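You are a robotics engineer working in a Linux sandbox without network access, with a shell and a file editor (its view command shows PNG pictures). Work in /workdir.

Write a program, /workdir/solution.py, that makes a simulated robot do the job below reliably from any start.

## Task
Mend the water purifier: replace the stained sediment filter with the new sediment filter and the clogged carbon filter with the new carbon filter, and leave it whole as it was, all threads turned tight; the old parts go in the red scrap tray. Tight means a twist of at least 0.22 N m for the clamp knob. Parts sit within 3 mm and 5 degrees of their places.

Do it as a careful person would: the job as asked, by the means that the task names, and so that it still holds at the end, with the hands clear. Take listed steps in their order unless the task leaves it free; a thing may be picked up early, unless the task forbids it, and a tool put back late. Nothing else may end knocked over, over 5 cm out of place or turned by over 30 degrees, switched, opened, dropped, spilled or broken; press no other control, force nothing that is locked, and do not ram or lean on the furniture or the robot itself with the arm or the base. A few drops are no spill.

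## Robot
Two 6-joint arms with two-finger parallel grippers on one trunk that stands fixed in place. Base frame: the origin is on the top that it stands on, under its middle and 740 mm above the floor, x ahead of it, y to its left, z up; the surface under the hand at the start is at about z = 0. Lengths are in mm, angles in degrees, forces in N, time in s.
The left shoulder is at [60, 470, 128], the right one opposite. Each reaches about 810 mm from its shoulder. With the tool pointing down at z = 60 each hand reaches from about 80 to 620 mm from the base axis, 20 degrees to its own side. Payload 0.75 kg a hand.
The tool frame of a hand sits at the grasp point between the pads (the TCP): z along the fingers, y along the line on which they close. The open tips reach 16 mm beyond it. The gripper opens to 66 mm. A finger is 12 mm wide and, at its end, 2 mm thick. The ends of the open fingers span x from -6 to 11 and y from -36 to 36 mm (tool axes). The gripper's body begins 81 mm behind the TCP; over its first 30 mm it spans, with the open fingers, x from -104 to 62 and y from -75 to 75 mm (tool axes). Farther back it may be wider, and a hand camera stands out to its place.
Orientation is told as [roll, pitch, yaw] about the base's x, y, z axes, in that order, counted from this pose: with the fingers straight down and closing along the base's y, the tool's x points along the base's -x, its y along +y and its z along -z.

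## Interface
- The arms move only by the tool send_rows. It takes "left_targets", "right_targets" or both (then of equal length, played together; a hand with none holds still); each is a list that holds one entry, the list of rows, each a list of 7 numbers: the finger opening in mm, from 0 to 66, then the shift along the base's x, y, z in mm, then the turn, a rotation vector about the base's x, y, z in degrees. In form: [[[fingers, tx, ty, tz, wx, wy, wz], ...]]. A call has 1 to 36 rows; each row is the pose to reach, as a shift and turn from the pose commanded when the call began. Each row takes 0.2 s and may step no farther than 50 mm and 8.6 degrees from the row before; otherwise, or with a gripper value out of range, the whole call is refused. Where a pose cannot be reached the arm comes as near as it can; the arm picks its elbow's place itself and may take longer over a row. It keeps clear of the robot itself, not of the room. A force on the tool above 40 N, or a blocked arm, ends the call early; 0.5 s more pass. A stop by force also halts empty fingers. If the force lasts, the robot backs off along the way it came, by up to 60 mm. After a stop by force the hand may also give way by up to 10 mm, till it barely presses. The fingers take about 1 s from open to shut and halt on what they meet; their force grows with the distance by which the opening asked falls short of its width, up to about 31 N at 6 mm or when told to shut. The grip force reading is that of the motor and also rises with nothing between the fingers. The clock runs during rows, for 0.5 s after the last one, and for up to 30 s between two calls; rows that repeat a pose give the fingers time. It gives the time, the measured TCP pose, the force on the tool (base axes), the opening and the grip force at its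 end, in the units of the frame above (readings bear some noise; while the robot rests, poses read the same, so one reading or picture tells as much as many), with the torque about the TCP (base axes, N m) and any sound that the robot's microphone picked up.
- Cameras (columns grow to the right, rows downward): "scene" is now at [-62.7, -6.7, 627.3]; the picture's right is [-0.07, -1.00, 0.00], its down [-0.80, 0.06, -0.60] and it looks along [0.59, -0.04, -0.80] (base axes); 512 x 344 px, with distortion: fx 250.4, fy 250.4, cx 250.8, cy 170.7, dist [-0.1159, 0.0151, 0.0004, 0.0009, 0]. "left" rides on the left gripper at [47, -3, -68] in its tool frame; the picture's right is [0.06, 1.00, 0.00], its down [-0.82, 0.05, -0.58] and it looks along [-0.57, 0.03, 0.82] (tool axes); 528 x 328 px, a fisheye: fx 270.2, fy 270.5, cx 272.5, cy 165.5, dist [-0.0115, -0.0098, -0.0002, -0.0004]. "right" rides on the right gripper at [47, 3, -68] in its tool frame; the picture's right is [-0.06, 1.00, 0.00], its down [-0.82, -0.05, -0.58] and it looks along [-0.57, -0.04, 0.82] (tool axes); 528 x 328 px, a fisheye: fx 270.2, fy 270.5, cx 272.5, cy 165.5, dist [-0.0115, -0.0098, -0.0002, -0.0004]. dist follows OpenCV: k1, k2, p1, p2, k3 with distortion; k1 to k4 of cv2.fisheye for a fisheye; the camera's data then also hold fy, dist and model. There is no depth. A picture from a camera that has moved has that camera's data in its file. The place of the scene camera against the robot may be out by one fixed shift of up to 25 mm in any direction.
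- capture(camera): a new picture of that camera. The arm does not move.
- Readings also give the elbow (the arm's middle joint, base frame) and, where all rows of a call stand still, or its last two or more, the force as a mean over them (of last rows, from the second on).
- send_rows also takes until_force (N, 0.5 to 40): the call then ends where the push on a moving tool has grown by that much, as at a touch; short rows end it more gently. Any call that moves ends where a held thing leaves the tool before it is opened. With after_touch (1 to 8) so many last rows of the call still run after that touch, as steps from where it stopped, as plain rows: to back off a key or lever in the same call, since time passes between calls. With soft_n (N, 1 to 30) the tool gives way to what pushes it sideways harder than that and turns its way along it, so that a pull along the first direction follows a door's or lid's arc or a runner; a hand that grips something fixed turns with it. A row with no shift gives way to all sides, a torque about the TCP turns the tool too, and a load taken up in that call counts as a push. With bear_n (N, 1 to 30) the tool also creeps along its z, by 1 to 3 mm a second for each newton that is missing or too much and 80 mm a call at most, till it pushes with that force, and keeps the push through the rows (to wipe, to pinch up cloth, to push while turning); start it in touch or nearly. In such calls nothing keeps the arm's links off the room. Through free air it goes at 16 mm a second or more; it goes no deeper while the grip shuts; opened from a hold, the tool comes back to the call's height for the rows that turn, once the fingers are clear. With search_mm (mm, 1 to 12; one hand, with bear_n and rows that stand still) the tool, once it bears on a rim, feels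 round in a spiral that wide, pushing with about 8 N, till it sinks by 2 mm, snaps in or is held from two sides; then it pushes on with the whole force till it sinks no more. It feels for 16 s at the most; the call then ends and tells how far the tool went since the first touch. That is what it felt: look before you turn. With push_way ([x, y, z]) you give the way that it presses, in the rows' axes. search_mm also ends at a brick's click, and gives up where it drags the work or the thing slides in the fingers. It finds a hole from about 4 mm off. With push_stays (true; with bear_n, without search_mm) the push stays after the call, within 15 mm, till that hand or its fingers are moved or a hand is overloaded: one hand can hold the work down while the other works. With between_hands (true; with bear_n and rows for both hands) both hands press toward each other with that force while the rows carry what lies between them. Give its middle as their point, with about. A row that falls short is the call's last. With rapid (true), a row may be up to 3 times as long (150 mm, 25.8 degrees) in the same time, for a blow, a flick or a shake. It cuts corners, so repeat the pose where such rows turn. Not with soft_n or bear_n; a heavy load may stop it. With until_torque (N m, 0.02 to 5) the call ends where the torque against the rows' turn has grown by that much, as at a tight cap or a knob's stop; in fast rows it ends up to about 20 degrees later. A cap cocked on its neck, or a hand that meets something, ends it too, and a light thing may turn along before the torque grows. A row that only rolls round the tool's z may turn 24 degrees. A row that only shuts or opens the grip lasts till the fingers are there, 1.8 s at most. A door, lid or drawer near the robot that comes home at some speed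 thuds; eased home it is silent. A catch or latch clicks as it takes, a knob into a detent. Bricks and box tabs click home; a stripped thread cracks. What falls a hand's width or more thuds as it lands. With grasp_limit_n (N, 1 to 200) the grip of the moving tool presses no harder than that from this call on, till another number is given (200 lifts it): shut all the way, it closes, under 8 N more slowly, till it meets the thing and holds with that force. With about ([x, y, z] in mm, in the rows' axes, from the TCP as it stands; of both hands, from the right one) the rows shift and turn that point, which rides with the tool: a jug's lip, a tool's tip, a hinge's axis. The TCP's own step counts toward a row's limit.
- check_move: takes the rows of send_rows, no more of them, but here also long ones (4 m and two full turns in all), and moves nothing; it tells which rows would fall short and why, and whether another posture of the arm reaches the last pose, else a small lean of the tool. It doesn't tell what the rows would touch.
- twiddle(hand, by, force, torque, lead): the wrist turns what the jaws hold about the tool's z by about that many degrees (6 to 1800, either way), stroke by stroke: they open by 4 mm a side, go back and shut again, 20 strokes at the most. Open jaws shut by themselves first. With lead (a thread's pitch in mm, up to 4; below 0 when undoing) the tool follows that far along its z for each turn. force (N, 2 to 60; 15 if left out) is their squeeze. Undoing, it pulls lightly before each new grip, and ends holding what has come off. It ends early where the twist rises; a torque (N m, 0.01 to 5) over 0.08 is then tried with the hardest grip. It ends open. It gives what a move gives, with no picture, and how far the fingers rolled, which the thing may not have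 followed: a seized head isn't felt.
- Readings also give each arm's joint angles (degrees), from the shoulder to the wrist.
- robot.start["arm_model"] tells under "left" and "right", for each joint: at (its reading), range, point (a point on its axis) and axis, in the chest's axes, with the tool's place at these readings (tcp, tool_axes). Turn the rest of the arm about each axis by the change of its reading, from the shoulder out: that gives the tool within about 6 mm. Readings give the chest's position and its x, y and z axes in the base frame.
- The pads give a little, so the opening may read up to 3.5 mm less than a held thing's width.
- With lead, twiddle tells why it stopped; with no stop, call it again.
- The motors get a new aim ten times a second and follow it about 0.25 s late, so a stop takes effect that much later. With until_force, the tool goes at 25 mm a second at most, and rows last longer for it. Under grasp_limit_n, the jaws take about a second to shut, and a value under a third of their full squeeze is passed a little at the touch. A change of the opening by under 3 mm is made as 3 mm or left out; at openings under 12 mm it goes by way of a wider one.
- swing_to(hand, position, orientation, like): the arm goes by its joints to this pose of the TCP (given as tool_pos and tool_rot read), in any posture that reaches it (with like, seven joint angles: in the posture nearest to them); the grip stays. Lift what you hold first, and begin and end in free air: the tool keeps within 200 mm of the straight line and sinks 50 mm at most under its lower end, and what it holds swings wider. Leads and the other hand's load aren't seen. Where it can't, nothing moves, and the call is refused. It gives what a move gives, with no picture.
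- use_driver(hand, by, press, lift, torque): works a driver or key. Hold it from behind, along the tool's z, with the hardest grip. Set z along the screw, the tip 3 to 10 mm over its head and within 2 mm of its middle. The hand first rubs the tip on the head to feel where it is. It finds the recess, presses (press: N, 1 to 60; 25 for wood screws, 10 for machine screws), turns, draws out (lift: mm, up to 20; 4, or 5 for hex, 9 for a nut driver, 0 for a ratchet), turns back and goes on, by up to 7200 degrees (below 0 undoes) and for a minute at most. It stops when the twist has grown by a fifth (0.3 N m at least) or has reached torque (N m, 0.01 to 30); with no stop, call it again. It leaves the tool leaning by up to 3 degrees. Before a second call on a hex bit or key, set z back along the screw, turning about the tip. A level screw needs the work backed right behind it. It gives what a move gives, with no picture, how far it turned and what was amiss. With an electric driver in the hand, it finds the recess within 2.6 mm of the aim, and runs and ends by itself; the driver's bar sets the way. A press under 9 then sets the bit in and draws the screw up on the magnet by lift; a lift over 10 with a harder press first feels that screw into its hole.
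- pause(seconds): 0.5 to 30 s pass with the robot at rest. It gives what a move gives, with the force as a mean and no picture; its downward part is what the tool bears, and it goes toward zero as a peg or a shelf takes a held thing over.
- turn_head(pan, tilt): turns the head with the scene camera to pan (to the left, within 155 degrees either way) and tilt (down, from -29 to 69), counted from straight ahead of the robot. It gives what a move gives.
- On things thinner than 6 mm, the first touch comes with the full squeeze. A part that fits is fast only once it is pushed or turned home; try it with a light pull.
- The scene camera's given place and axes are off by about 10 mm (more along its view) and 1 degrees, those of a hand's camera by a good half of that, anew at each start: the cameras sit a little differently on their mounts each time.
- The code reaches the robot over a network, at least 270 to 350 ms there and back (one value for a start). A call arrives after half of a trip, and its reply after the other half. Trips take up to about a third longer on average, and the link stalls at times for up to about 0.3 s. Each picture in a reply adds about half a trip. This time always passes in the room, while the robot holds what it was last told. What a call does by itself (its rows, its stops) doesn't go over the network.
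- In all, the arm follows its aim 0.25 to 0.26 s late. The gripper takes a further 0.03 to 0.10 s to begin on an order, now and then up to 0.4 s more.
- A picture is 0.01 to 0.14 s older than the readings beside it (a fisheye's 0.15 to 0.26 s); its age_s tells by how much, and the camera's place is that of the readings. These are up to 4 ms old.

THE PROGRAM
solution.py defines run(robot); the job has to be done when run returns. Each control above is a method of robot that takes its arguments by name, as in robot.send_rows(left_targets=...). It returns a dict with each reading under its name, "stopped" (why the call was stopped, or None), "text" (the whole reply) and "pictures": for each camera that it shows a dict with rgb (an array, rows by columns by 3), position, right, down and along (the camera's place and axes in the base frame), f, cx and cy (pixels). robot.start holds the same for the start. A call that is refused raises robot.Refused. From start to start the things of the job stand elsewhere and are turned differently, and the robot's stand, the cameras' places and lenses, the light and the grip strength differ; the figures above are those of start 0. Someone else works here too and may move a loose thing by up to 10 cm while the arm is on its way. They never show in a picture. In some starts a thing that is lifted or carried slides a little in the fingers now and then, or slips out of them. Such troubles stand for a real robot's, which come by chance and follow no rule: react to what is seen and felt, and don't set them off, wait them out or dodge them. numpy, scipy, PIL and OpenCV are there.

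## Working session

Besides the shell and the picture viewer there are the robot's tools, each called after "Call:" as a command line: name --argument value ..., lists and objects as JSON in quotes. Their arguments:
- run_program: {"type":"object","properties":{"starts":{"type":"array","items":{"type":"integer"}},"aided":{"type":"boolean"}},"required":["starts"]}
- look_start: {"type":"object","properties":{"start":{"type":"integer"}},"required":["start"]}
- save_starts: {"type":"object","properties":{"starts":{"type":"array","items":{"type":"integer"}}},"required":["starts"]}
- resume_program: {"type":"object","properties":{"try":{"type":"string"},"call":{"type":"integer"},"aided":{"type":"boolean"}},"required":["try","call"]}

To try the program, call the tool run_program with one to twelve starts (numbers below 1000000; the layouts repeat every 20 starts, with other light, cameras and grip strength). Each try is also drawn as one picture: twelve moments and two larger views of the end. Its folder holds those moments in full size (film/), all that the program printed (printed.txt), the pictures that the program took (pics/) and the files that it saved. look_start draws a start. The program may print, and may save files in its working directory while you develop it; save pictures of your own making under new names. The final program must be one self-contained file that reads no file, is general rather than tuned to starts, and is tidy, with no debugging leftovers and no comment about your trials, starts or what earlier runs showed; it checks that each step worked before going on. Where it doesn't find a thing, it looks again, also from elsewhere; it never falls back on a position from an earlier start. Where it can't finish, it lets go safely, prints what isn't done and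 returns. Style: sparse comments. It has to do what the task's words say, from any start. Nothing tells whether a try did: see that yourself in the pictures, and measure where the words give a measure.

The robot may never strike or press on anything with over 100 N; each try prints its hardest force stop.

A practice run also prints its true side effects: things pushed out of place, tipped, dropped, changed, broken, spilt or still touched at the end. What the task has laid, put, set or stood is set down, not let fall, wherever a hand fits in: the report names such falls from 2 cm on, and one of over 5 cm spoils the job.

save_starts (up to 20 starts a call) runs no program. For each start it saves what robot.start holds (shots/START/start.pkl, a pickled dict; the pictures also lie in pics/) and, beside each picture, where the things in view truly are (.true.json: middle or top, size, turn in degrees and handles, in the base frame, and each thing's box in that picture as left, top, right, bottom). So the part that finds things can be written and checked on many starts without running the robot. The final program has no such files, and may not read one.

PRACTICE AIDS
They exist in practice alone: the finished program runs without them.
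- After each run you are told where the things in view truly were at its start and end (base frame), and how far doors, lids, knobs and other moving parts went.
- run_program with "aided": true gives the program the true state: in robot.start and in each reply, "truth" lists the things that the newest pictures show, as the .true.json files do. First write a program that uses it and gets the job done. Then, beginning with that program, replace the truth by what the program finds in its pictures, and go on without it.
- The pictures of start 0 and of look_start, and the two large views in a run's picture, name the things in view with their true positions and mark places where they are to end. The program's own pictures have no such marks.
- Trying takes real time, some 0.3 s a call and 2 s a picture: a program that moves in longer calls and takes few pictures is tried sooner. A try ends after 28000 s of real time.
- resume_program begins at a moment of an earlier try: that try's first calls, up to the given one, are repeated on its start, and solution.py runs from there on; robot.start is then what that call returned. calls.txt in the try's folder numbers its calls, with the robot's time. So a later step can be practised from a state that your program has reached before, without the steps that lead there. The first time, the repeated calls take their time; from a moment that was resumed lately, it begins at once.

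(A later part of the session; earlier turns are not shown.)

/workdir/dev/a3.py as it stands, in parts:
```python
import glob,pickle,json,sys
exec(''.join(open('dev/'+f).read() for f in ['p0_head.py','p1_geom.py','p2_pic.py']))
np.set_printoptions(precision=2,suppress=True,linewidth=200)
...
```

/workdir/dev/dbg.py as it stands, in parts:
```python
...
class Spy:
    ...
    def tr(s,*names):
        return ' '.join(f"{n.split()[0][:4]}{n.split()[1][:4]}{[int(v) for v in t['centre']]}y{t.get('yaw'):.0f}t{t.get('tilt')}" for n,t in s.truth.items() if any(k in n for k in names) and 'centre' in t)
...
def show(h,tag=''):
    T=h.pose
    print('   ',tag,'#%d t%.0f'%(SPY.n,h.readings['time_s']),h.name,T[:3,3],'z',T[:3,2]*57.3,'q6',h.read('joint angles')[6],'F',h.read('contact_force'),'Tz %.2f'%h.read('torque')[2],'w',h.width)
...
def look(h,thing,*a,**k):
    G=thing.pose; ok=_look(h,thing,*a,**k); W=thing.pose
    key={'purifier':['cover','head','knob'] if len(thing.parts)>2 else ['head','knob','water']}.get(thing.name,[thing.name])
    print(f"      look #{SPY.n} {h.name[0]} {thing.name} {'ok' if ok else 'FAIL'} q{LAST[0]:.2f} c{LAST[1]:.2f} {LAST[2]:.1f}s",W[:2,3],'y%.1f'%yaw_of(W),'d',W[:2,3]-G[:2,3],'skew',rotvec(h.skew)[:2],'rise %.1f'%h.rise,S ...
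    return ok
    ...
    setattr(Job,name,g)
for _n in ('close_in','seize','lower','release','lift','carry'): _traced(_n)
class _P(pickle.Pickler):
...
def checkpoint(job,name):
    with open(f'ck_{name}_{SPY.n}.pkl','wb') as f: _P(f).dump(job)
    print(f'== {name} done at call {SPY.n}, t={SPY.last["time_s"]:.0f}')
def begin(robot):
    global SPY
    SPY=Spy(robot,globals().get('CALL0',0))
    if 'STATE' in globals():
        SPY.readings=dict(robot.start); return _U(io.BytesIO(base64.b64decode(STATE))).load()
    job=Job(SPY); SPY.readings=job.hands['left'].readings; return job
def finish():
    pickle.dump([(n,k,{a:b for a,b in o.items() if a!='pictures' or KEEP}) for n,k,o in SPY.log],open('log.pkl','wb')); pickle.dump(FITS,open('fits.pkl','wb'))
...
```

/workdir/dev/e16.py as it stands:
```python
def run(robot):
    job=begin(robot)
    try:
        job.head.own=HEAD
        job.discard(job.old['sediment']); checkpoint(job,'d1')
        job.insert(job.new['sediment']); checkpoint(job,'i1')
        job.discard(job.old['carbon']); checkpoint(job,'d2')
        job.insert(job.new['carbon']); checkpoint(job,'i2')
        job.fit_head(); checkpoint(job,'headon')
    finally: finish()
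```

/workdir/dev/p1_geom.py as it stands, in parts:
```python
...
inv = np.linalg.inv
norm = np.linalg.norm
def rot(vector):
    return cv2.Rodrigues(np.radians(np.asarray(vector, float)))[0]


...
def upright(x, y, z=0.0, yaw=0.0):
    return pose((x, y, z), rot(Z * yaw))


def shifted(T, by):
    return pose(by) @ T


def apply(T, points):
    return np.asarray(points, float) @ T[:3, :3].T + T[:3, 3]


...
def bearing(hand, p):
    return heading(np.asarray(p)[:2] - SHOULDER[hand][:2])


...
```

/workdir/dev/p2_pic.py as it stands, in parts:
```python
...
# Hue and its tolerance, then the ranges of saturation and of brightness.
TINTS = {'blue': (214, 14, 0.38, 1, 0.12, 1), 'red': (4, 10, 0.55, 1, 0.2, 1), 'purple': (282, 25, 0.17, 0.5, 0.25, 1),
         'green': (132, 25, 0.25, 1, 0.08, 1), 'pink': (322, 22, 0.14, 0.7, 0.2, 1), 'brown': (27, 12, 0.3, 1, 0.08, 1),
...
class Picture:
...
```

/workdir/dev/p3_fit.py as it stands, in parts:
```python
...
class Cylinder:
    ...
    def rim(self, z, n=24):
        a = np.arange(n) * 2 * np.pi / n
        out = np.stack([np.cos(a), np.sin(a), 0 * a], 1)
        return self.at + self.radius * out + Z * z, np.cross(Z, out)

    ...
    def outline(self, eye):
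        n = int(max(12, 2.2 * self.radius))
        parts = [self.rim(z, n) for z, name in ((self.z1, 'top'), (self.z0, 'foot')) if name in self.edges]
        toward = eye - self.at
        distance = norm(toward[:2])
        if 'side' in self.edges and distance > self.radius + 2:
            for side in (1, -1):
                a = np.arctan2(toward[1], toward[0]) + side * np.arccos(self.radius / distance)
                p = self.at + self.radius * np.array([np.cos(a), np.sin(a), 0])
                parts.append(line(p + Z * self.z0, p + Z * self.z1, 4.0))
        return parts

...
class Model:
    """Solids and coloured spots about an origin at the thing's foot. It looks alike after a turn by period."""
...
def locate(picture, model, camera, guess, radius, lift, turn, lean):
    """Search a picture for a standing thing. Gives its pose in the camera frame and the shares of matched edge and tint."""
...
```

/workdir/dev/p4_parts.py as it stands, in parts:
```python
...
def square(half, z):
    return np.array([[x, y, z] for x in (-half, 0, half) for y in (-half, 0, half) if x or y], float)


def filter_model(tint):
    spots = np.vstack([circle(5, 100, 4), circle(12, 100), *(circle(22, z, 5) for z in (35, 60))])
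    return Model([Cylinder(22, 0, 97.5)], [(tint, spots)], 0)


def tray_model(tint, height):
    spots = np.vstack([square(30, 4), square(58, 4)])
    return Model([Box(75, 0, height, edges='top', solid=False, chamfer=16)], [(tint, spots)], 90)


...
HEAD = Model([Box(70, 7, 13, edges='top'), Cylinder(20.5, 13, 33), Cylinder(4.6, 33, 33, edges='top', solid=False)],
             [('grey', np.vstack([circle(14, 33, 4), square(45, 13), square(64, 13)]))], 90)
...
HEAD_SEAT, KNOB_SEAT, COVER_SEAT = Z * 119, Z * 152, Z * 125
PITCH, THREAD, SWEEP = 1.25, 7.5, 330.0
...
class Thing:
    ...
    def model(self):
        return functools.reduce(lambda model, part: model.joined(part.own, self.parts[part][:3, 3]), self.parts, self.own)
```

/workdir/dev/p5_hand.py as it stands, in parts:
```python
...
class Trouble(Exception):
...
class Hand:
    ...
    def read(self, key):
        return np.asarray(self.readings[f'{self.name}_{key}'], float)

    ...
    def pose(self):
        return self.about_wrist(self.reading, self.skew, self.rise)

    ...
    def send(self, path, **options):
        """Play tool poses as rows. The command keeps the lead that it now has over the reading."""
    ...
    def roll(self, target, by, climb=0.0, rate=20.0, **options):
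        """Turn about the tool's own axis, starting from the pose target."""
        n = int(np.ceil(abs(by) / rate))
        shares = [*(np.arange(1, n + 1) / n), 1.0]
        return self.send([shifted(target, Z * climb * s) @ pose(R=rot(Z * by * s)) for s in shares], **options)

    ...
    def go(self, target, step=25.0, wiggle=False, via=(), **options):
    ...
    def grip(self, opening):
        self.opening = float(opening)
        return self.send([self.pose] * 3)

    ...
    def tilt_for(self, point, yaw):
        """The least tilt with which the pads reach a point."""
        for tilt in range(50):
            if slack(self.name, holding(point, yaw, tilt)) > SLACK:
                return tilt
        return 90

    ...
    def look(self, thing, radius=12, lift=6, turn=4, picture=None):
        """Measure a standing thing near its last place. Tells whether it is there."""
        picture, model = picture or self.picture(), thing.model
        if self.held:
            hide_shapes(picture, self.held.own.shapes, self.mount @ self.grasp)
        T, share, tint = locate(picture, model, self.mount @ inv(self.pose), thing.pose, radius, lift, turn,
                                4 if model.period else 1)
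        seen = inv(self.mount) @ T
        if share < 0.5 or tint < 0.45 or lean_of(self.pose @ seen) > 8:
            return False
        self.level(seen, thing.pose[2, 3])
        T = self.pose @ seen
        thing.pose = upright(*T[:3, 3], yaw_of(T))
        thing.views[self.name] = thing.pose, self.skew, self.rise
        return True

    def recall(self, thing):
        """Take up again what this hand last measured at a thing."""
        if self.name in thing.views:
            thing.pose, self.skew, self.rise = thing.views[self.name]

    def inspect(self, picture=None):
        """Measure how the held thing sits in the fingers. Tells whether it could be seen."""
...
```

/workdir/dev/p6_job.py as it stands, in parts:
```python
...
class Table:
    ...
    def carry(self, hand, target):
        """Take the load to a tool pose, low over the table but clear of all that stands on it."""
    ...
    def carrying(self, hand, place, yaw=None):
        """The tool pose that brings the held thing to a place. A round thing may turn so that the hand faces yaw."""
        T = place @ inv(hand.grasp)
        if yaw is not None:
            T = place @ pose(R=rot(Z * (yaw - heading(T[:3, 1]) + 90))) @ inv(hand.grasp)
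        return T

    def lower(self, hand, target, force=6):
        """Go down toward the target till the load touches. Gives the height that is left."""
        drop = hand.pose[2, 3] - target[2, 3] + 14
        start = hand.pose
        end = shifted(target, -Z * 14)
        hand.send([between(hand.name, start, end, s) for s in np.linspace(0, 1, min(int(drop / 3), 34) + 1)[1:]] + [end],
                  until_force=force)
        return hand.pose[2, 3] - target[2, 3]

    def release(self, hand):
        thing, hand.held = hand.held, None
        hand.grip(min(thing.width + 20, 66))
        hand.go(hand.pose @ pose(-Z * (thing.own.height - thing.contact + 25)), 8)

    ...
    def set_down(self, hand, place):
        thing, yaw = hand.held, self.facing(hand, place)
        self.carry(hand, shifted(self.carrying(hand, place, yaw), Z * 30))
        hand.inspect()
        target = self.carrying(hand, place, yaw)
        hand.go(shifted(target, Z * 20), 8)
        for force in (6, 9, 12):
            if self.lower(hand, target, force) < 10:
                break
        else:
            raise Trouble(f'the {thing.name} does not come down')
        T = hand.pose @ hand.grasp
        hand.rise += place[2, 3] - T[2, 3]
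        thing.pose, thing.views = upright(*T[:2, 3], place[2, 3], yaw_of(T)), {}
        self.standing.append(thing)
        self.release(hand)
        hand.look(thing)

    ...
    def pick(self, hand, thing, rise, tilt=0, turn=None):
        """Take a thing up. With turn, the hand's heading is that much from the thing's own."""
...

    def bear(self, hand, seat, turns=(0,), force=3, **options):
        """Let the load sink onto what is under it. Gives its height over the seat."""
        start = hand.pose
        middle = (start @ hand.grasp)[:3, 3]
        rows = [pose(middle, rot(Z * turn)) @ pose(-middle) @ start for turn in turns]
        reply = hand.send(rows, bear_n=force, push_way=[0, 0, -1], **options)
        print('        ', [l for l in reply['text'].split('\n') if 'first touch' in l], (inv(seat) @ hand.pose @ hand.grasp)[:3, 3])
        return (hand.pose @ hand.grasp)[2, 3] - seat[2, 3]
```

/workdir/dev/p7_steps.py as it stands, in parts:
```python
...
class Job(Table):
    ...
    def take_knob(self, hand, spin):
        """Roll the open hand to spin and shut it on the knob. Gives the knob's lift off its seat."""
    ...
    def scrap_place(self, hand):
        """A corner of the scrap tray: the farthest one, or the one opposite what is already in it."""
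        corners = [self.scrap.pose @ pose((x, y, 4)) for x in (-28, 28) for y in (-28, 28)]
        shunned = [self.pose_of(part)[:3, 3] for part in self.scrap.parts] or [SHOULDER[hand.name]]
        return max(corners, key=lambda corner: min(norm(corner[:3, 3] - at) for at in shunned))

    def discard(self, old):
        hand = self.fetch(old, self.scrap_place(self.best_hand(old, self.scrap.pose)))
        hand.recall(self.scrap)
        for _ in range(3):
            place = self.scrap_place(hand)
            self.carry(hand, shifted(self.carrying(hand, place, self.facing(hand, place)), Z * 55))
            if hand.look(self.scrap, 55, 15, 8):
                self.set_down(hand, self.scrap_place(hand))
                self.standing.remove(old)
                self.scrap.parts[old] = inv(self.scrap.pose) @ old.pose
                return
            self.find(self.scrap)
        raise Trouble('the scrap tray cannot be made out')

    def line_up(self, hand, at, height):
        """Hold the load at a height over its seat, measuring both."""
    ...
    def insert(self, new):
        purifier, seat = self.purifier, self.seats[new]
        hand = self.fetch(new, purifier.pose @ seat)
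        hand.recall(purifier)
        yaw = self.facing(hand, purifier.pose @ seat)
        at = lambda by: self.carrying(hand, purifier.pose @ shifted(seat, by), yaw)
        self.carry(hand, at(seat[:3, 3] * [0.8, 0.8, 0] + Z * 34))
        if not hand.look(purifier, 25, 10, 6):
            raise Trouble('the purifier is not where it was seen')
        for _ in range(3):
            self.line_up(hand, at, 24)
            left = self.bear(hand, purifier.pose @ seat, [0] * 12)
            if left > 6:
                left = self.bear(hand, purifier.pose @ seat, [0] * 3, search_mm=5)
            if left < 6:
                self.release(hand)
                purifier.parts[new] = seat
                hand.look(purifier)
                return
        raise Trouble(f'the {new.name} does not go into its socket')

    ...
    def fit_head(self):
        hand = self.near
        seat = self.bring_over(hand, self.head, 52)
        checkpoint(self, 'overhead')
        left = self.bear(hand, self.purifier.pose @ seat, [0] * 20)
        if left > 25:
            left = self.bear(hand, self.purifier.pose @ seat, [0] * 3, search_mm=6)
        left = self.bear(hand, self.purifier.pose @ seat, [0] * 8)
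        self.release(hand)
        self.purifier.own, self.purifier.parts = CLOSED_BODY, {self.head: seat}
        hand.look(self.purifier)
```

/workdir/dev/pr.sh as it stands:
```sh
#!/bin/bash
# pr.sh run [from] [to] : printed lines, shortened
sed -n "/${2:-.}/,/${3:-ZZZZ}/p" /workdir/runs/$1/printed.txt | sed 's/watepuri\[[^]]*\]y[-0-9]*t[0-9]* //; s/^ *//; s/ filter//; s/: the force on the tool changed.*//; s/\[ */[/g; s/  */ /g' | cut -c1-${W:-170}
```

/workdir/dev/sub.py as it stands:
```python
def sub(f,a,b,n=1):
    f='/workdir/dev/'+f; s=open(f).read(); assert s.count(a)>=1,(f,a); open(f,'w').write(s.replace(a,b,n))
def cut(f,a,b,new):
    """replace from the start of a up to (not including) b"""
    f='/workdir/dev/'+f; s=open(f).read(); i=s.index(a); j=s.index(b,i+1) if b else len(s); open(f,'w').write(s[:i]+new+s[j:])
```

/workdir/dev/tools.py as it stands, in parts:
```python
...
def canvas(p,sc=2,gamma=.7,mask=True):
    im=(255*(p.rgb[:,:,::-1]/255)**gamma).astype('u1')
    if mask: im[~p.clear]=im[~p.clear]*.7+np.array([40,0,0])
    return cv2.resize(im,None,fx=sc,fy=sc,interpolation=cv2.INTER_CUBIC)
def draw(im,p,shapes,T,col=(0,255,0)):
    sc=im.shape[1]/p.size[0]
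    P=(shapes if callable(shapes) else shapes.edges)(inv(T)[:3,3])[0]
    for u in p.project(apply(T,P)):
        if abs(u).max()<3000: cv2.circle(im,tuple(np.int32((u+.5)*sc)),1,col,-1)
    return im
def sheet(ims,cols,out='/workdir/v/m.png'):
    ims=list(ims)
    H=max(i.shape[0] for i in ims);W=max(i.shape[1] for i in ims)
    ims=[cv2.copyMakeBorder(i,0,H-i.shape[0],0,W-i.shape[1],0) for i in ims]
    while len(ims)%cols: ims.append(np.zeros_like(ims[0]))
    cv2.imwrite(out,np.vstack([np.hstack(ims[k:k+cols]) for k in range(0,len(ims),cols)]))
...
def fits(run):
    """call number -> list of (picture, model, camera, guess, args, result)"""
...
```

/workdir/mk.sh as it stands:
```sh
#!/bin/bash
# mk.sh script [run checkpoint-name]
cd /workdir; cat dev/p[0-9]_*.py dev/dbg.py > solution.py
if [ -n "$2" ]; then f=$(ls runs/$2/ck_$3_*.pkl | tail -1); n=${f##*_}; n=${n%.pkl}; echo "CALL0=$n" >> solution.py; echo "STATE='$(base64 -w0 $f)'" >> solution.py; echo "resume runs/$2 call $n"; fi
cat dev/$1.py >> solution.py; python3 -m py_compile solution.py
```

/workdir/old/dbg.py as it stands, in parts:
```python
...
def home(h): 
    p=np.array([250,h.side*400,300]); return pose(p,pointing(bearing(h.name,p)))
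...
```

View /workdir/v/m.png

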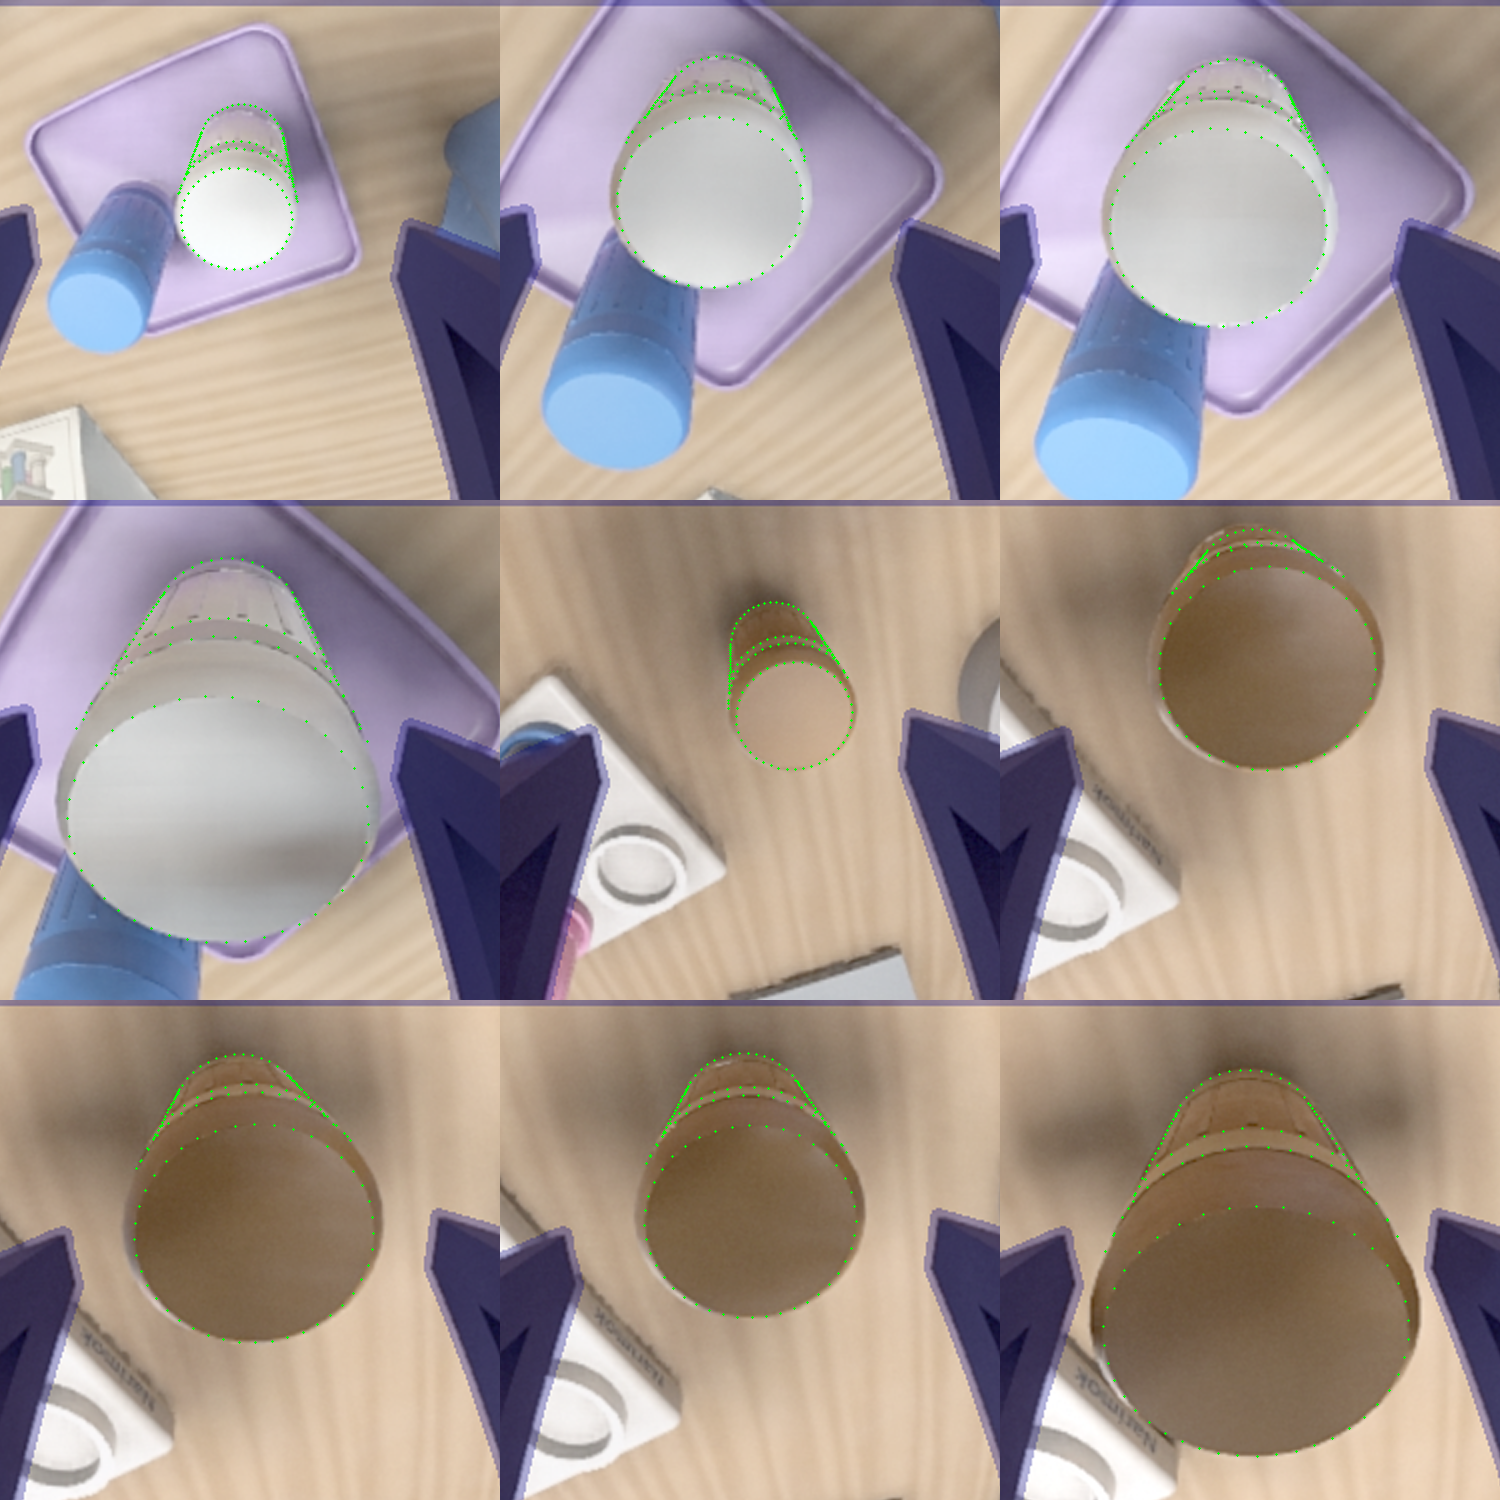

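```bash
cd /workdir && python3 - <<'E'
exec(open('/workdir/dev/sub.py').read())
sub('p3_fit.py',"""        distance = norm(toward[:2])
""","""        distance = norm(toward[:2])
        if 'back' in self.edges:
            points, tangents = self.rim(self.z1, n)
            away = ((points - self.at) * (eye - points))[:, :2].sum(1) < 0
            parts.append((points[away], tangents[away]))
""")
sub('p4_parts.py',"""    return Model([Cylinder(22, 0, 97.5)], [(tint, spots)], 0)""","""    return Model([Cylinder(22, 0, 96, edges='side foot back'), Cylinder(19.25, 96, 100, edges='top'),
                  *(Cylinder(22, z, z, edges='top', solid=False) for z in (74, 86))], [(tint, spots)], 0)""")
sub('p4_parts.py',"spots = np.vstack([square(30, 4), square(58, 4)])","spots = np.vstack([square(30, 4), square(58, 4), square(69, height * 0.7)[[1, 3, 4, 6]]])")
sub('p2_pic.py',"'red': (4, 10, 0.55, 1, 0.2, 1)","'red': (2, 9, 0.33, 1, 0.2, 1)")
sub('p7_steps.py',"""            place = self.scrap_place(hand)
            self.carry(""","""            place = self.scrap.pose @ pose(Z * 4)
            place = shifted(place, -(rot(Z * bearing(hand.name, place[:3, 3])) @ X) * 65)
            self.carry(""")
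sub('p5_hand.py',"4 if model.period else 1)","4 if model.period and not self.held else 1.5)")
E
cat > dev/a13.py <<'E'
exec(open('/workdir/dev/tools.py').read())
M={'red scrap tray':tray_model('red',30),'purple spares tray':tray_model('purple',13),'new sediment filter':filter_model('white'),'new carbon filter':filter_model('blue')}
for s in range(20):
    p=Picture(pickle.load(open(f'shots/{s}/start.pkl','rb'))['pictures']['scene']); tr={t['name']:t for t in json.load(open(f'shots/{s}/pics/000_scene.true.json'))['things']}
    l=[]
    for n,m in M.items():
        g=upright(300,0) if 'tray' in n else shifted(sp,Z*4)
        T,q,c=locate(p,m,inv(p.pose),g,480 if 'tray' in n else 130,0,180,1); W=p.pose@T
        if 'spares' in n: sp=upright(*W[:2,3])
        l.append('%3.0f q%.2f c%.2f'%(norm(W[:2,3]-tr[n]['centre'][:2]),q,c))
    print(s,' | '.join(l))
E
python3 dev/a13.py
sed -i 's/job.head.own=HEAD/renew(job)/' dev/e16.py
cat >> dev/dbg.py <<'E'
def renew(job):
    job.head.own=HEAD; job.scrap.own=tray_model('red',30)
    for d,ts in ((job.old,('brown','grey')),(job.new,('white','blue'))):
        for t,c in zip(d.values(),ts): t.own=filter_model(c)
E
./mk.sh e16 018_start14 relay
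```

```text
0   3 q0.92 c1.00 |  18 q0.68 c0.40 |  16 q0.81 c0.94 |  14 q0.88 c0.78
1   6 q0.90 c1.00 |  25 q0.68 c0.50 |  22 q0.80 c0.94 |  20 q0.87 c0.78
2  12 q0.87 c1.00 |   9 q0.76 c0.60 |   8 q0.84 c0.98 |   8 q0.87 c0.80
3  24 q0.84 c1.00 |  31 q0.82 c0.70 |  36 q0.83 c0.90 |  33 q0.84 c0.78
4   5 q0.98 c0.97 |  36 q0.72 c0.54 |  33 q0.76 c0.93 |  30 q0.72 c0.78
5  16 q0.97 c1.00 |  24 q0.66 c0.55 |  23 q0.83 c0.94 |  21 q0.87 c0.79
6  15 q0.92 c1.00 |  13 q0.82 c0.51 |  10 q0.84 c0.93 |  10 q0.92 c0.78
7  14 q0.91 c0.99 |  20 q0.74 c0.60 |  17 q0.81 c0.99 |  16 q0.90 c0.83
8  25 q0.92 c1.00 |  20 q0.70 c0.60 |  13 q0.82 c0.88 |  14 q0.78 c0.78
9  40 q0.89 c0.98 |  18 q0.64 c0.46 |  16 q0.78 c0.94 |  18 q0.79 c0.78
10  62 q0.97 c0.89 |  34 q0.71 c0.54 |  28 q0.78 c0.92 |  30 q0.79 c0.78
11  20 q0.71 c1.00 |   8 q0.69 c0.60 |   9 q0.74 c0.94 |   6 q0.77 c0.78
12  15 q0.96 c1.00 |  15 q0.60 c0.57 |  16 q0.78 c0.89 |  18 q0.83 c0.78
13  22 q0.92 c0.99 |  53 q0.54 c0.61 |  40 q0.75 c0.99 |  40 q0.69 c0.78
14  12 q0.86 c1.00 |   6 q0.78 c0.63 |   7 q0.82 c0.97 |   9 q0.88 c0.78
15  46 q0.76 c0.96 |  10 q0.67 c0.50 |  12 q0.65 c0.97 |  14 q0.71 c0.78
16  22 q0.65 c0.95 |  21 q0.70 c0.66 |  20 q0.70 c0.93 |  18 q0.76 c0.78
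17  25 q0.90 c1.00 |  14 q0.60 c0.65 |   9 q0.81 c0.99 |  12 q0.87 c0.80
18  11 q0.94 c1.00 |   7 q0.71 c0.60 |   8 q0.84 c0.82 |   8 q0.82 c0.78
19  16 q0.95 c1.00 |  22 q0.64 c0.55 |  25 q0.81 c0.88 |  23 q0.86 c0.78
resume runs/018_start14 call 169
```

Call:
resume_program --try "runs/018_start14" --call 169 --aided true

```text
start 14: the program crashed; ended at 487 s after 20 calls; force stops 0; side effects: wp old sediment is still touched; picture: runs/021_start14/film.png
truly, at the start (base frame, mm): water purifier middle [304.0, -10.0, 83.0], turned -70.0 degrees; new sediment filter middle [364.0, 335.0, 54.0], turned 40.0 degrees; new carbon filter middle [383.0, 266.0, 54.0], turned -89.0 degrees; purifier cover middle [295.0, 16.0, 164.0], turned -70.0 degrees; stained sediment filter middle [246.0, 39.0, 76.0], turned -70.0 degrees; clogged carbon filter middle [272.0, -33.0, 76.0], turned -70.0 degrees; scrap top [324.0, -313.0, 4.0], turned -116.0 degrees; red scrap tray middle [324.0, -313.0, 15.0], turned -116.0 degrees; purple spares tray middle [382.0, 302.0, 7.0], turned -89.0 degrees; purifier leaflet middle [603.0, -51.0, 133.0], turned -88.0 degrees
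truly, at the end (base frame, mm): water purifier middle [304.0, -10.0, 83.0], turned -70.0 degrees; new sediment filter middle [364.0, 335.0, 54.0], turned 40.0 degrees; new carbon filter middle [383.0, 266.0, 54.0], turned -89.0 degrees; membrane filter middle [343.0, -7.0, 76.0], turned -70.0 degrees; mineral filter middle [318.0, 65.0, 76.0], turned -70.0 degrees; filter head middle [161.0, 255.0, 17.0], turned -82.0 degrees; purifier cover middle [34.0, -210.0, 39.0], turned -78.0 degrees; clamp knob middle [18.0, 207.0, 11.0], turned -94.0 degrees; stained sediment filter middle [365.0, -301.0, 54.0], turned -178.0 degrees; clogged carbon filter middle [272.0, -32.0, 76.0], turned -70.0 degrees; scrap top [324.0, -313.0, 4.0], turned -116.0 degrees; red scrap tray middle [324.0, -313.0, 15.0], turned -116.0 degrees; purifier leaflet middle [603.0, -51.0, 133.0], turned -88.0 degrees; purple spares tray middle [382.0, 302.0, 7.0], turned -89.0 degrees; blue shorts middle [511.0, 528.0, 34.0], its own corners (two of the hem, then the upper outer ends) [[521.0, 574.0, 1.0], [392.0, 565.0, 1.0], [393.0, 460.0, 6.0], [541.0, 435.0, 2.0]], the middle of its top edge [435.0, 508.0, 1.0], 18% lying open
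.8 d [-3.5  1.1] skew [3.6 2.6] rise 1.3 staisedi[143, -56, 50]y-143t0
      look #179 r stained sediment filter ok q0.74 c1.00 0.2s [125.5 -53.8] y-145.8 d [ 0.3 -0.9] skew [3.4 2.8] rise 1.1 staisedi[143, -56, 50]y-143t0
    close_in #179 t465 right [127.  -51.2  91.2] z [  0.   -0.  -57.3] q6 16.6 F [-1.   1.4 -1.2] Tz -0.03 w 63.6
    seize #180 t468 right [126.9 -52.1  91.5] z [  0.   -0.3 -57.3] q6 16.5 F [-0.2 -2.  -0.3] Tz -0.04 w 42.8
    lift #181 t470 right [127.  -52.6 108.7] z [  0.   -1.1 -57.3] q6 16.5 F [ 0.6 -0.6 -5.4] Tz -0.03 w 42.8
    carry #182 t475 right [ 268.8 -332.   160.7] z [  0.7   0.4 -57.3] q6 2.2 F [ 1.2  2.  -4.6] Tz -0.02 w 42.8
      look #183 r scrap tray ok q0.92 c1.00 1.5s [ 313.7 -304.6] y-26.1 d [-10.8  -1.5] skew [3.7 2.6] rise 12.5 redscra[324, -313, 15]y-116t0
    carry #184 t480 right [ 354.2 -289.8  130.6] z [  0.6  -0.1 -57.3] q6 1.7 F [-0.7 -0.6  0.2] Tz 0.08 w 42.8
      inspect #185 stained sediment filter ok [ 2.6  0.1 91.1] axis [-0.3 -0.1] at [ 352.8 -291.3   39.5] y-179.7 staisedi[366, -301, 77]y-177t1
      STOP 187 stopped in row 5 (right hand): the force on the tool changed by as much as was asked; the commanded pose now l
    lower 12.7 #187 t484 right [ 353.5 -290.   107.9] z [  0.5   0.  -57.3] q6 2.2 F [-0.4 -0.3  0.3] Tz 0.06 w 42.8
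      STOP 188 stopped in row 3 (right hand): the force on the tool changed by as much as was asked; the commanded pose now l
    lower 12.7 #188 t485 right [ 353.2 -289.9  107.9] z [  0.5   0.  -57.3] q6 2.2 F [-1.2  0.  -0.3] Tz -0.06 w 42.8
      STOP 189 stopped in row 4 (right hand): the force on the tool changed by as much as was asked; the commanded pose now l
    lower 12.7 #189 t487 right [ 353.2 -289.7  107.9] z [  0.5   0.2 -57.3] q6 2.1 F [-2.1 -0.4  0.4] Tz -0.05 w 42.8
Traceback (most recent call last):
  File "solution.py", line 1376, in run
    job.discard(job.old['sediment']); checkpoint(job,'d1')
    ~~~~~~~~~~~^^^^^^^^^^^^^^^^^^^^^
  File "solution.py", line 1218, in discard
    self.set_down(hand, self.scrap_place(hand))
    ~~~~~~~~~~~~~^^^^^^^^^^^^^^^^^^^^^^^^^^^^^^
  File "solution.py", line 1019, in set_down
    raise Trouble(f'the {thing.name} does not come down')
<run_path>.Trouble: the stained sediment filter does not come down
```

```bash
cd /workdir && cat > dev/a14.py <<'E'
exec(open('/workdir/dev/tools.py').read())
V=[]
for run,n in (('021_start14',183),('020_start14',187),('020_start14',197)):
    p,m,cam,g,a,o=fits(run)[n][-1]; V.append([p,o[0]])
    
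for run,n,at in (('018_start14',32,(326,-313,-116)),('018_start14',149,(326,-313,-116))):
    p,m,cam,g,a,o=fits(run)[n][-1]; print(a)
    T,q,c=locate(p,tray_model('red',30),cam,upright(at[0],at[1],0,at[2]),40,10,8,3); print(q,c); V.append([p,T])
ims=[draw(canvas(p,2,.55),p,tray_model('red',30),T) for p,T in V]
sheet([ims[0][:450],ims[3][200:650]],1)
E
python3 dev/a14.py; grep -o '"name": "red scrap tray[^}]*' shots/0/pics/000_scene.true.json;  grep -o '"name": "purple[^}]*' shots/0/pics/000_scene.true.json
```

```text
(55, 15, 8, 4)
0.9561019517724894 0.9849637
(20, 8, 5, 4)
0.979593081513807 1.0
"name": "red scrap tray", "centre": [302.0, -334.0, 15.0], "size": [150.0, 150.0, 30.0], "yaw": -90.0, "tilt": 0, "foot_top_z": [0.0, 30.0], "box": [325, 166, 389, 215]
"name": "purple spares tray", "centre": [300.0, 253.0, 7.0], "size": [150.0, 150.0, 13.0], "yaw": -87.0, "tilt": 0, "foot_top_z": [0.0, 13.0], "box": [128, 181, 184, 232]
```

View /workdir/v/m.png

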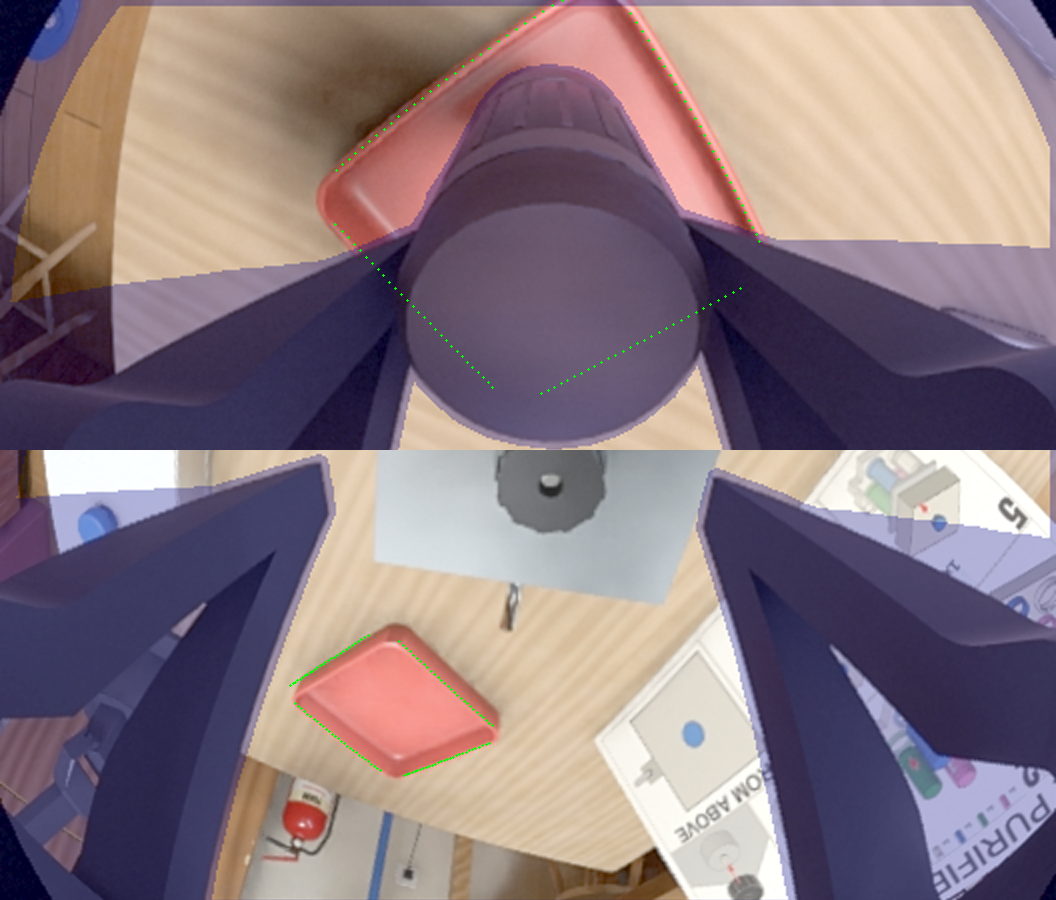

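```bash
cd /workdir && python3 - <<'E'
exec(open('/workdir/dev/sub.py').read())
sub('p7_steps.py',"hand.look(self.scrap, 55, 15, 8)","hand.look(self.scrap, 55, 0, 8)")
f='p6_job.py'
cut(f,'    def lower(self','    def release','')
cut(f,"        target = self.carrying(hand, place, yaw)\n        hand.go(shifted(target, Z * 20), 8)","        T = hand.pose @ hand.grasp","""        hand.go(shifted(self.carrying(hand, place, yaw), Z * 16), 8)
        if self.bear(hand, place, [0] * 11) > 13:
            raise Trouble(f'the {thing.name} does not come down')
""")
sub('dbg.py',"'lower',","'bear',")
E
./mk.sh e16 018_start14 relay
```

```text
resume runs/018_start14 call 169
```

Call:
resume_program --try "runs/018_start14" --call 169 --aided true

```text
start 14: the program ran to its end; ended at 810 s after 132 calls; force stops 0; side effects: none; picture: runs/022_start14/film.png
truly, at the start (base frame, mm): water purifier middle [304.0, -10.0, 83.0], turned -70.0 degrees; new sediment filter middle [364.0, 335.0, 54.0], turned 40.0 degrees; new carbon filter middle [383.0, 266.0, 54.0], turned -89.0 degrees; purifier cover middle [295.0, 16.0, 164.0], turned -70.0 degrees; stained sediment filter middle [246.0, 39.0, 76.0], turned -70.0 degrees; clogged carbon filter middle [272.0, -33.0, 76.0], turned -70.0 degrees; scrap top [324.0, -313.0, 4.0], turned -116.0 degrees; red scrap tray middle [324.0, -313.0, 15.0], turned -116.0 degrees; purple spares tray middle [382.0, 302.0, 7.0], turned -89.0 degrees; purifier leaflet middle [603.0, -51.0, 133.0], turned -88.0 degrees
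truly, at the end (base frame, mm): water purifier middle [304.0, -10.0, 83.0], turned -70.0 degrees; new sediment filter middle [246.0, 39.0, 76.0], turned 73.0 degrees; new carbon filter middle [271.0, -32.0, 76.0], turned -124.0 degrees; filter head middle [295.0, 17.0, 136.0], turned -71.0 degrees; purifier cover middle [34.0, -210.0, 39.0], turned -78.0 degrees; clamp knob middle [18.0, 207.0, 11.0], turned -94.0 degrees; stained sediment filter middle [368.0, -302.0, 54.0], turned -178.0 degrees; clogged carbon filter middle [291.0, -329.0, 54.0], turned -148.0 degrees; scrap top [324.0, -313.0, 4.0], turned -116.0 degrees; purifier leaflet middle [603.0, -51.0, 133.0], turned -88.0 degrees; red scrap tray middle [324.0, -313.0, 15.0], turned -116.0 degrees; purple spares tray middle [382.0, 302.0, 7.0], turned -89.0 degrees
s [298.6  17.1] y-70.7 d [0.6 1.9] skew [-0.2 -1.1] rise -2.0 watepuri[304, -10, 83]y-70t0 filthead[161, 255, 17]y-82t0 clamknob[18, 207, 11]y-94t0
      look #277 l purifier ok q0.77 c0.91 1.5s [298.6  15.4] y-70.8 d [ 0.  -1.7] skew [-0.3 -1.3] rise -2.4 watepuri[304, -10, 83]y-70t0 filthead[161, 255, 17]y-82t0 clamknob[18, 207, 11]y-94t0
      look #278 l purifier ok q0.77 c0.91 1.1s [298.6  15.1] y-70.8 d [ 0.  -0.3] skew [-0.3 -1.3] rise -2.3 watepuri[304, -10, 83]y-70t0 filthead[161, 255, 17]y-82t0 clamknob[18, 207, 11]y-94t0
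      look #281 l filter head ok q0.83 c1.00 1.6s [164.  258.3] y7.5 d [1.8 8.4] skew [-0.2 -0.3] rise -2.6 filthead[161, 255, 17]y-82t0
      look #283 l filter head ok q0.86 c1.00 1.0s [163.8 255.1] y7.6 d [-0.1 -3.1] skew [-0.4 -0.6] rise -3.3 filthead[161, 255, 17]y-82t0
      look #286 l filter head ok q0.88 c0.97 0.3s [164.7 254.8] y7.1 d [ 0.9 -0.3] skew [-0.1 -0.7] rise -3.0 filthead[161, 255, 17]y-82t0
    close_in #286 t752 left [165.1 252.9  35.3] z [  0.4  -0.  -57.3] q6 -9.0 F [ 1.5 -3.6 -0.5] Tz 0.10 w 59.8
    seize #287 t754 left [164.  253.7  35.1] z [  0.1   0.2 -57.3] q6 -9.4 F [ 1.  -2.3  0.1] Tz 0.00 w 40.3
    lift #288 t756 left [163.  257.   52.4] z [ -0.2   0.9 -57.3] q6 -9.4 F [ 0.1  0.5 -5.6] Tz -0.04 w 40.3
      inspect #289 filter head ok [ 0.1  0.2 35.3] axis [0.3 0.2] at [163.1 257.7  17.1] y5.2 filthead[160, 257, 34]y-83t1
    carry #290 t762 left [298.    8.4 217.2] z [ -0.1   0.1 -57.3] q6 1.8 F [-7.2 12.2 -7.6] Tz -0.08 w 40.3
      inspect #291 filter head ok [ 0.1  0.2 35.3] axis [0.3 0.2] at [298.2   8.6 181.9] y18.5 filthead[295, 9, 197]y-71t0
== overhead done at call 295, t=777
         [] [ 0.2 -0.  35.5]
    bear 35.5 #296 t782 left [298.7  14.7 189.9] z [  0.    0.5 -57.3] q6 2.2 F [ 2.8 -5.4  1.7] Tz -0.05 w 40.1
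         ['the left tool went since the first touch: [0.0, 1.1, 0.2]'] [-0.6  0.8  1.6]
    bear 1.6 #297 t802 left [297.9  15.4 155.9] z [ -0.4   0.2 -57.3] q6 5.2 F [-11.8  13.7   4.1] Tz 0.29 w 39.1
         [] [-0.5  0.8  1.5]
    bear 1.5 #298 t804 left [298.   15.4 155.8] z [ -0.4   0.2 -57.3] q6 5.2 F [-11.7  14.4   4.4] Tz 0.31 w 39.1
    release #300 t809 left [310.7  16.2 184.4] z [ -0.1  -0.  -57.3] q6 4.9 F [-6.3 11.2 -4.7] Tz 0.07 w 60.1
      look #301 l purifier ok q0.83 c1.00 1.8s [297.5  18. ] y-71.8 d [-1.1  2.9] skew [-0.4 -0.8] rise -3.5 watepuri[304, -10, 83]y-70t0 filthead[295, 17, 136]y-71t0 clamknob[18, 207, 11]y-94t0
== headon done at call 301, t=809
```

```bash
cd /workdir && dev/pr.sh 022_start14 . '== i2' | grep -v "^look.*ok q0.[7-9]\|close_in\|seize\|lift" | cut -c1-150
```

```text
carry #185 t482 right [270.5 -333.2 160.7] z [0.5 0.4 -57.3] q6 1.2 F [-0.2 -0.5 -5.2] Tz -0.08 w 42.8
carry #187 t486 right [355.1 -287.9 129.6] z [0.4 0.6 -57.3] q6 1.3 F [-1.1 -1.3 -0.2] Tz 0.03 w 42.8
inspect #188 stained sediment ok [3.4 -0.3 90.8] axis [-0. 0.2] at [353. -289.1 38.8] y-179.7 staisedi[366, -300, 87]y-177t1
[] [1.6 1.9 1.3]
bear 1.3 #190 t491 right [356. -289.6 96.1] z [0.6 0.5 -57.3] q6 1.9 F [0.5 0.9 4.9] Tz 0.04 w 42.8
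release #192 t496 right [354.2 -291.9 130.5] z [-1. -0.4 -57.3] q6 1.1 F [0.1 0.4 -4.2] Tz -0.05 w 63.8
== d1 done at call 193, t=496
carry #206 t531 left [221.2 56.3 155.3] z [0.1 -0.7 -57.3] q6 47.0 F [-2.1 7.4 -3.5] Tz -0.09 w 43.0
inspect #210 new sediment ok [2.9 -0.8 91.4] axis [-0.8 0.6] at [248. 38.3 45.8] y34.9 newsedi[245, 38, 95]y72t0
inspect #213 new sediment ok [2.9 -1.2 91.5] axis [-0.8 0.9] at [252.6 38.6 49.3] y35.2 newsedi[246, 41, 100]y72t1
inspect #216 new sediment ok [2.9 -1.1 91.5] axis [-0.8 0.8] at [252.4 38.4 49.5] y34.8 newsedi[245, 41, 101]y72t2
inspect #219 new sediment ok [2.9 -1.2 91.5] axis [-0.8 0.9] at [253. 38.4 47.8] y34.8 newsedi[247, 41, 98]y72t1
[] [1.1 0.9 3.1]
bear 3.1 #220 t570 left [254.3 36.8 120.6] z [1.1 -0.2 -57.3] q6 44.9 F [0.8 -2. 1.2] Tz -0.02 w 43.0
release #222 t574 left [253.7 39.2 155. ] z [0.4 1.4 -57.3] q6 44.9 F [0. 0.2 -3.5] Tz 0.03 w 64.0
== i1 done at call 223, t=574
carry #239 t625 right [257.6 -338.6 156.8] z [0.6 0.1 -57.3] q6 1.7 F [0. -0.2 -5.7] Tz 0.08 w 43.0
carry #241 t629 right [283.4 -314.9 131.4] z [1.2 1. -57.3] q6 1.9 F [0.6 0.2 1.3] Tz 0.01 w 43.0
inspect #242 clogged carbon ok [3. -0. 89.2] axis [0.3 0.1] at [282.8 -315.1 42.2] y-148.4 clogcarb[295, -326, 91]y-148t2
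[] [-0.4 -1.3 0.9]
bear 0.9 #244 t634 right [279.3 -316.8 94. ] z [-0.4 -0.1 -57.3] q6 1.7 F [0.8 -0.7 2.8] Tz -0.03 w 43.0
release #246 t639 right [277.1 -318.6 132.1] z [-1.4 -1.3 -57.3] q6 1.8 F [0.1 0. -3.9] Tz -0.03 w 64.0
== d2 done at call 247, t=639
carry #260 t673 left [255.4 -51.5 167.6] z [0.1 -0.6 -57.3] q6 3.3 F [-1.7 3.5 -0.6] Tz 0.07 w 42.8
inspect #264 new carbon ok [3. 0.5 90.9] axis [-0. -0.4] at [275.7 -30. 53.6] y-32.5 newcarb[271, -29, 101]y-124t1
inspect #267 new carbon ok [3.3 0.5 90.8] axis [-0.1 -0.4] at [275.7 -32.5 48. ] y-32.5 newcarb[271, -32, 97]y-124t1
[] [0.1 -0.3 0.9]
bear 0.9 #268 t706 left [277.6 -35.9 117.7] z [-0.6 -0.2 -57.3] q6 -0.2 F [5.9 -11.2 4.4] Tz -0.02 w 42.8
release #270 t711 left [277.2 -35.1 168.7] z [-0.6 -0.5 -57.3] q6 -0.1 F [-2.8 7.9 -2.8] Tz -0.01 w 63.8
== i2 done at call 271, t=711
inspect #289 head ok [0.1 0.2 35.3] axis [0.3 0.2] at [163.1 257.7 17.1] y5.2 filthead[160, 257, 34]y-83t1
carry #290 t762 left [298. 8.4 217.2] z [-0.1 0.1 -57.3] q6 1.8 F [-7.2 12.2 -7.6] Tz -0.08 w 40.3
inspect #291 head ok [0.1 0.2 35.3] axis [0.3 0.2] at [298.2 8.6 181.9] y18.5 filthead[295, 9, 197]y-71t0
== overhead done at call 295, t=777
[] [0.2 -0. 35.5]
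bear 35.5 #296 t782 left [298.7 14.7 189.9] z [0. 0.5 -57.3] q6 2.2 F [2.8 -5.4 1.7] Tz -0.05 w 40.1
['the left tool went since the first touch: [0.0, 1.1, 0.2]'] [-0.6 0.8 1.6]
bear 1.6 #297 t802 left [297.9 15.4 155.9] z [-0.4 0.2 -57.3] q6 5.2 F [-11.8 13.7 4.1] Tz 0.29 w 39.1
[] [-0.5 0.8 1.5]
bear 1.5 #298 t804 left [298. 15.4 155.8] z [-0.4 0.2 -57.3] q6 5.2 F [-11.7 14.4 4.4] Tz 0.31 w 39.1
release #300 t809 left [310.7 16.2 184.4] z [-0.1 -0. -57.3] q6 4.9 F [-6.3 11.2 -4.7] Tz 0.07 w 60.1
== headon done at call 301, t=809
```

```bash
cd /workdir && python3 - <<'E'
exec(open('/workdir/dev/sub.py').read())
f='p6_job.py'
cut(f,'    def bear(self',None,'''    def bear(self, hand, seat, rows, force=3, stir=0.0, twist=0.0, **options):
        """Let the load sink onto what is under it, stirring and twisting it if asked. Gives its height over the seat."""
        start = hand.pose
        middle = (start @ hand.grasp)[:3, 3]
        path = []
        for i in range(rows):
            size = np.sin(np.pi * (i + 1) / rows)
            aside = rot(Z * 55 * i) @ X * stir * size
            path.append(pose(middle + aside, rot(Z * twist * size * np.sin(0.6 * i))) @ pose(-middle) @ start)
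        hand.send(path, bear_n=force, push_way=[0, 0, -1], **options)
        print('        ', rows, force, stir, twist, options, (inv(seat) @ hand.pose @ hand.grasp)[:3, 3])
        return (hand.pose @ hand.grasp)[2, 3] - seat[2, 3]

    def sink(self, hand, seat, rim):
        """Ease the load down into its seat. If it misses the way in, it stops rim above it. Tells whether it went home."""
        left = (hand.pose @ hand.grasp)[2, 3] - seat[2, 3]
        left, searched = self.bear(hand, seat, min(int(left / 2.2) + 3, 30)), False
        for _ in range(5):
            if left < min(rim / 2, 4):
                return True
            before, left = left, self.bear(hand, seat, 20, 5, 2.5, 4 if left < 12 and hand.held.own.period else 0)
            if before - left < 1.5 and left > min(rim / 2, 4):
                if searched or left < rim - 4:
                    return False
                left, searched = self.bear(hand, seat, 3, 4, search_mm=6), True
                hand.send([hand.pose] * 6, soft_n=2)
        return False
''')
f='p7_steps.py'
cut(f,"            left = self.bear(hand, purifier.pose @ seat, [0] * 12)","                self.release(hand)","            if self.sink(hand, purifier.pose @ seat, 12):\n")
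sub('p6_job.py',"self.bear(hand, place, [0] * 11)","self.bear(hand, place, 11)")
cut(f,"        left = self.bear(hand, self.purifier.pose @ seat, [0] * 20)","        self.release(hand)","        print(self.sink(hand, self.purifier.pose @ seat, 40))\n")
open('/workdir/dev/'+f,'a').write('''
    def fit_knob(self):
        hand, purifier, seat = self.near, self.purifier, pose(KNOB_SEAT + Z * THREAD)
        point = apply(purifier.pose @ seat, Z * self.knob.contact)
        yaw = bearing(hand.name, point)
        self.pick(hand, self.knob, 22, hand.tilt_for(point + Z * 15, yaw))
        hand.inspect()
        hand.recall(purifier)
        at = lambda by: self.carrying(hand, purifier.pose @ shifted(seat, by), yaw)
        self.carry(hand, at(Z * 30))
        if not hand.look(purifier, 25, 10, 6):
            raise Trouble('the purifier is not where it was seen')
        self.line_up(hand, at, 15)
        checkpoint(self, 'overknob')
        print(self.sink(hand, purifier.pose @ seat, 6.5))
        picture = hand.picture()
        hand.inspect(picture)
        hand.look(purifier, 8, 5, 3, picture)
        print('left', (inv(purifier.pose @ seat) @ hand.pose @ hand.grasp)[:3, 3])
        hand.held, purifier.parts[self.knob] = None, seat
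        hand.grip(52)
''')
E
cat > dev/e17.py <<'E'
def run(robot):
    job=begin(robot)
    try:
        job.fit_knob(); checkpoint(job,'knobon')
        h=job.near; parts=job.purifier.parts
        for k in range(6):
            e=parts[job.knob][2,3]-152
            m=job.take_knob(h,-165); print('height',m,e); show(h,'pre')
            r=h.roll(h.pose,330,0,bear_n=2,push_way=[0,0,-1],until_torque=0.15); show(h,'turned')
            parts[job.knob]=pose(KNOB_SEAT+Z*((m+e)/2-1.15))
            h.grip(52)
        m=job.take_knob(h,-165); print('height',m); checkpoint(job,'last')
    finally: finish()
E
./mk.sh e17 022_start14 headon
```

```text
resume runs/022_start14 call 301
```

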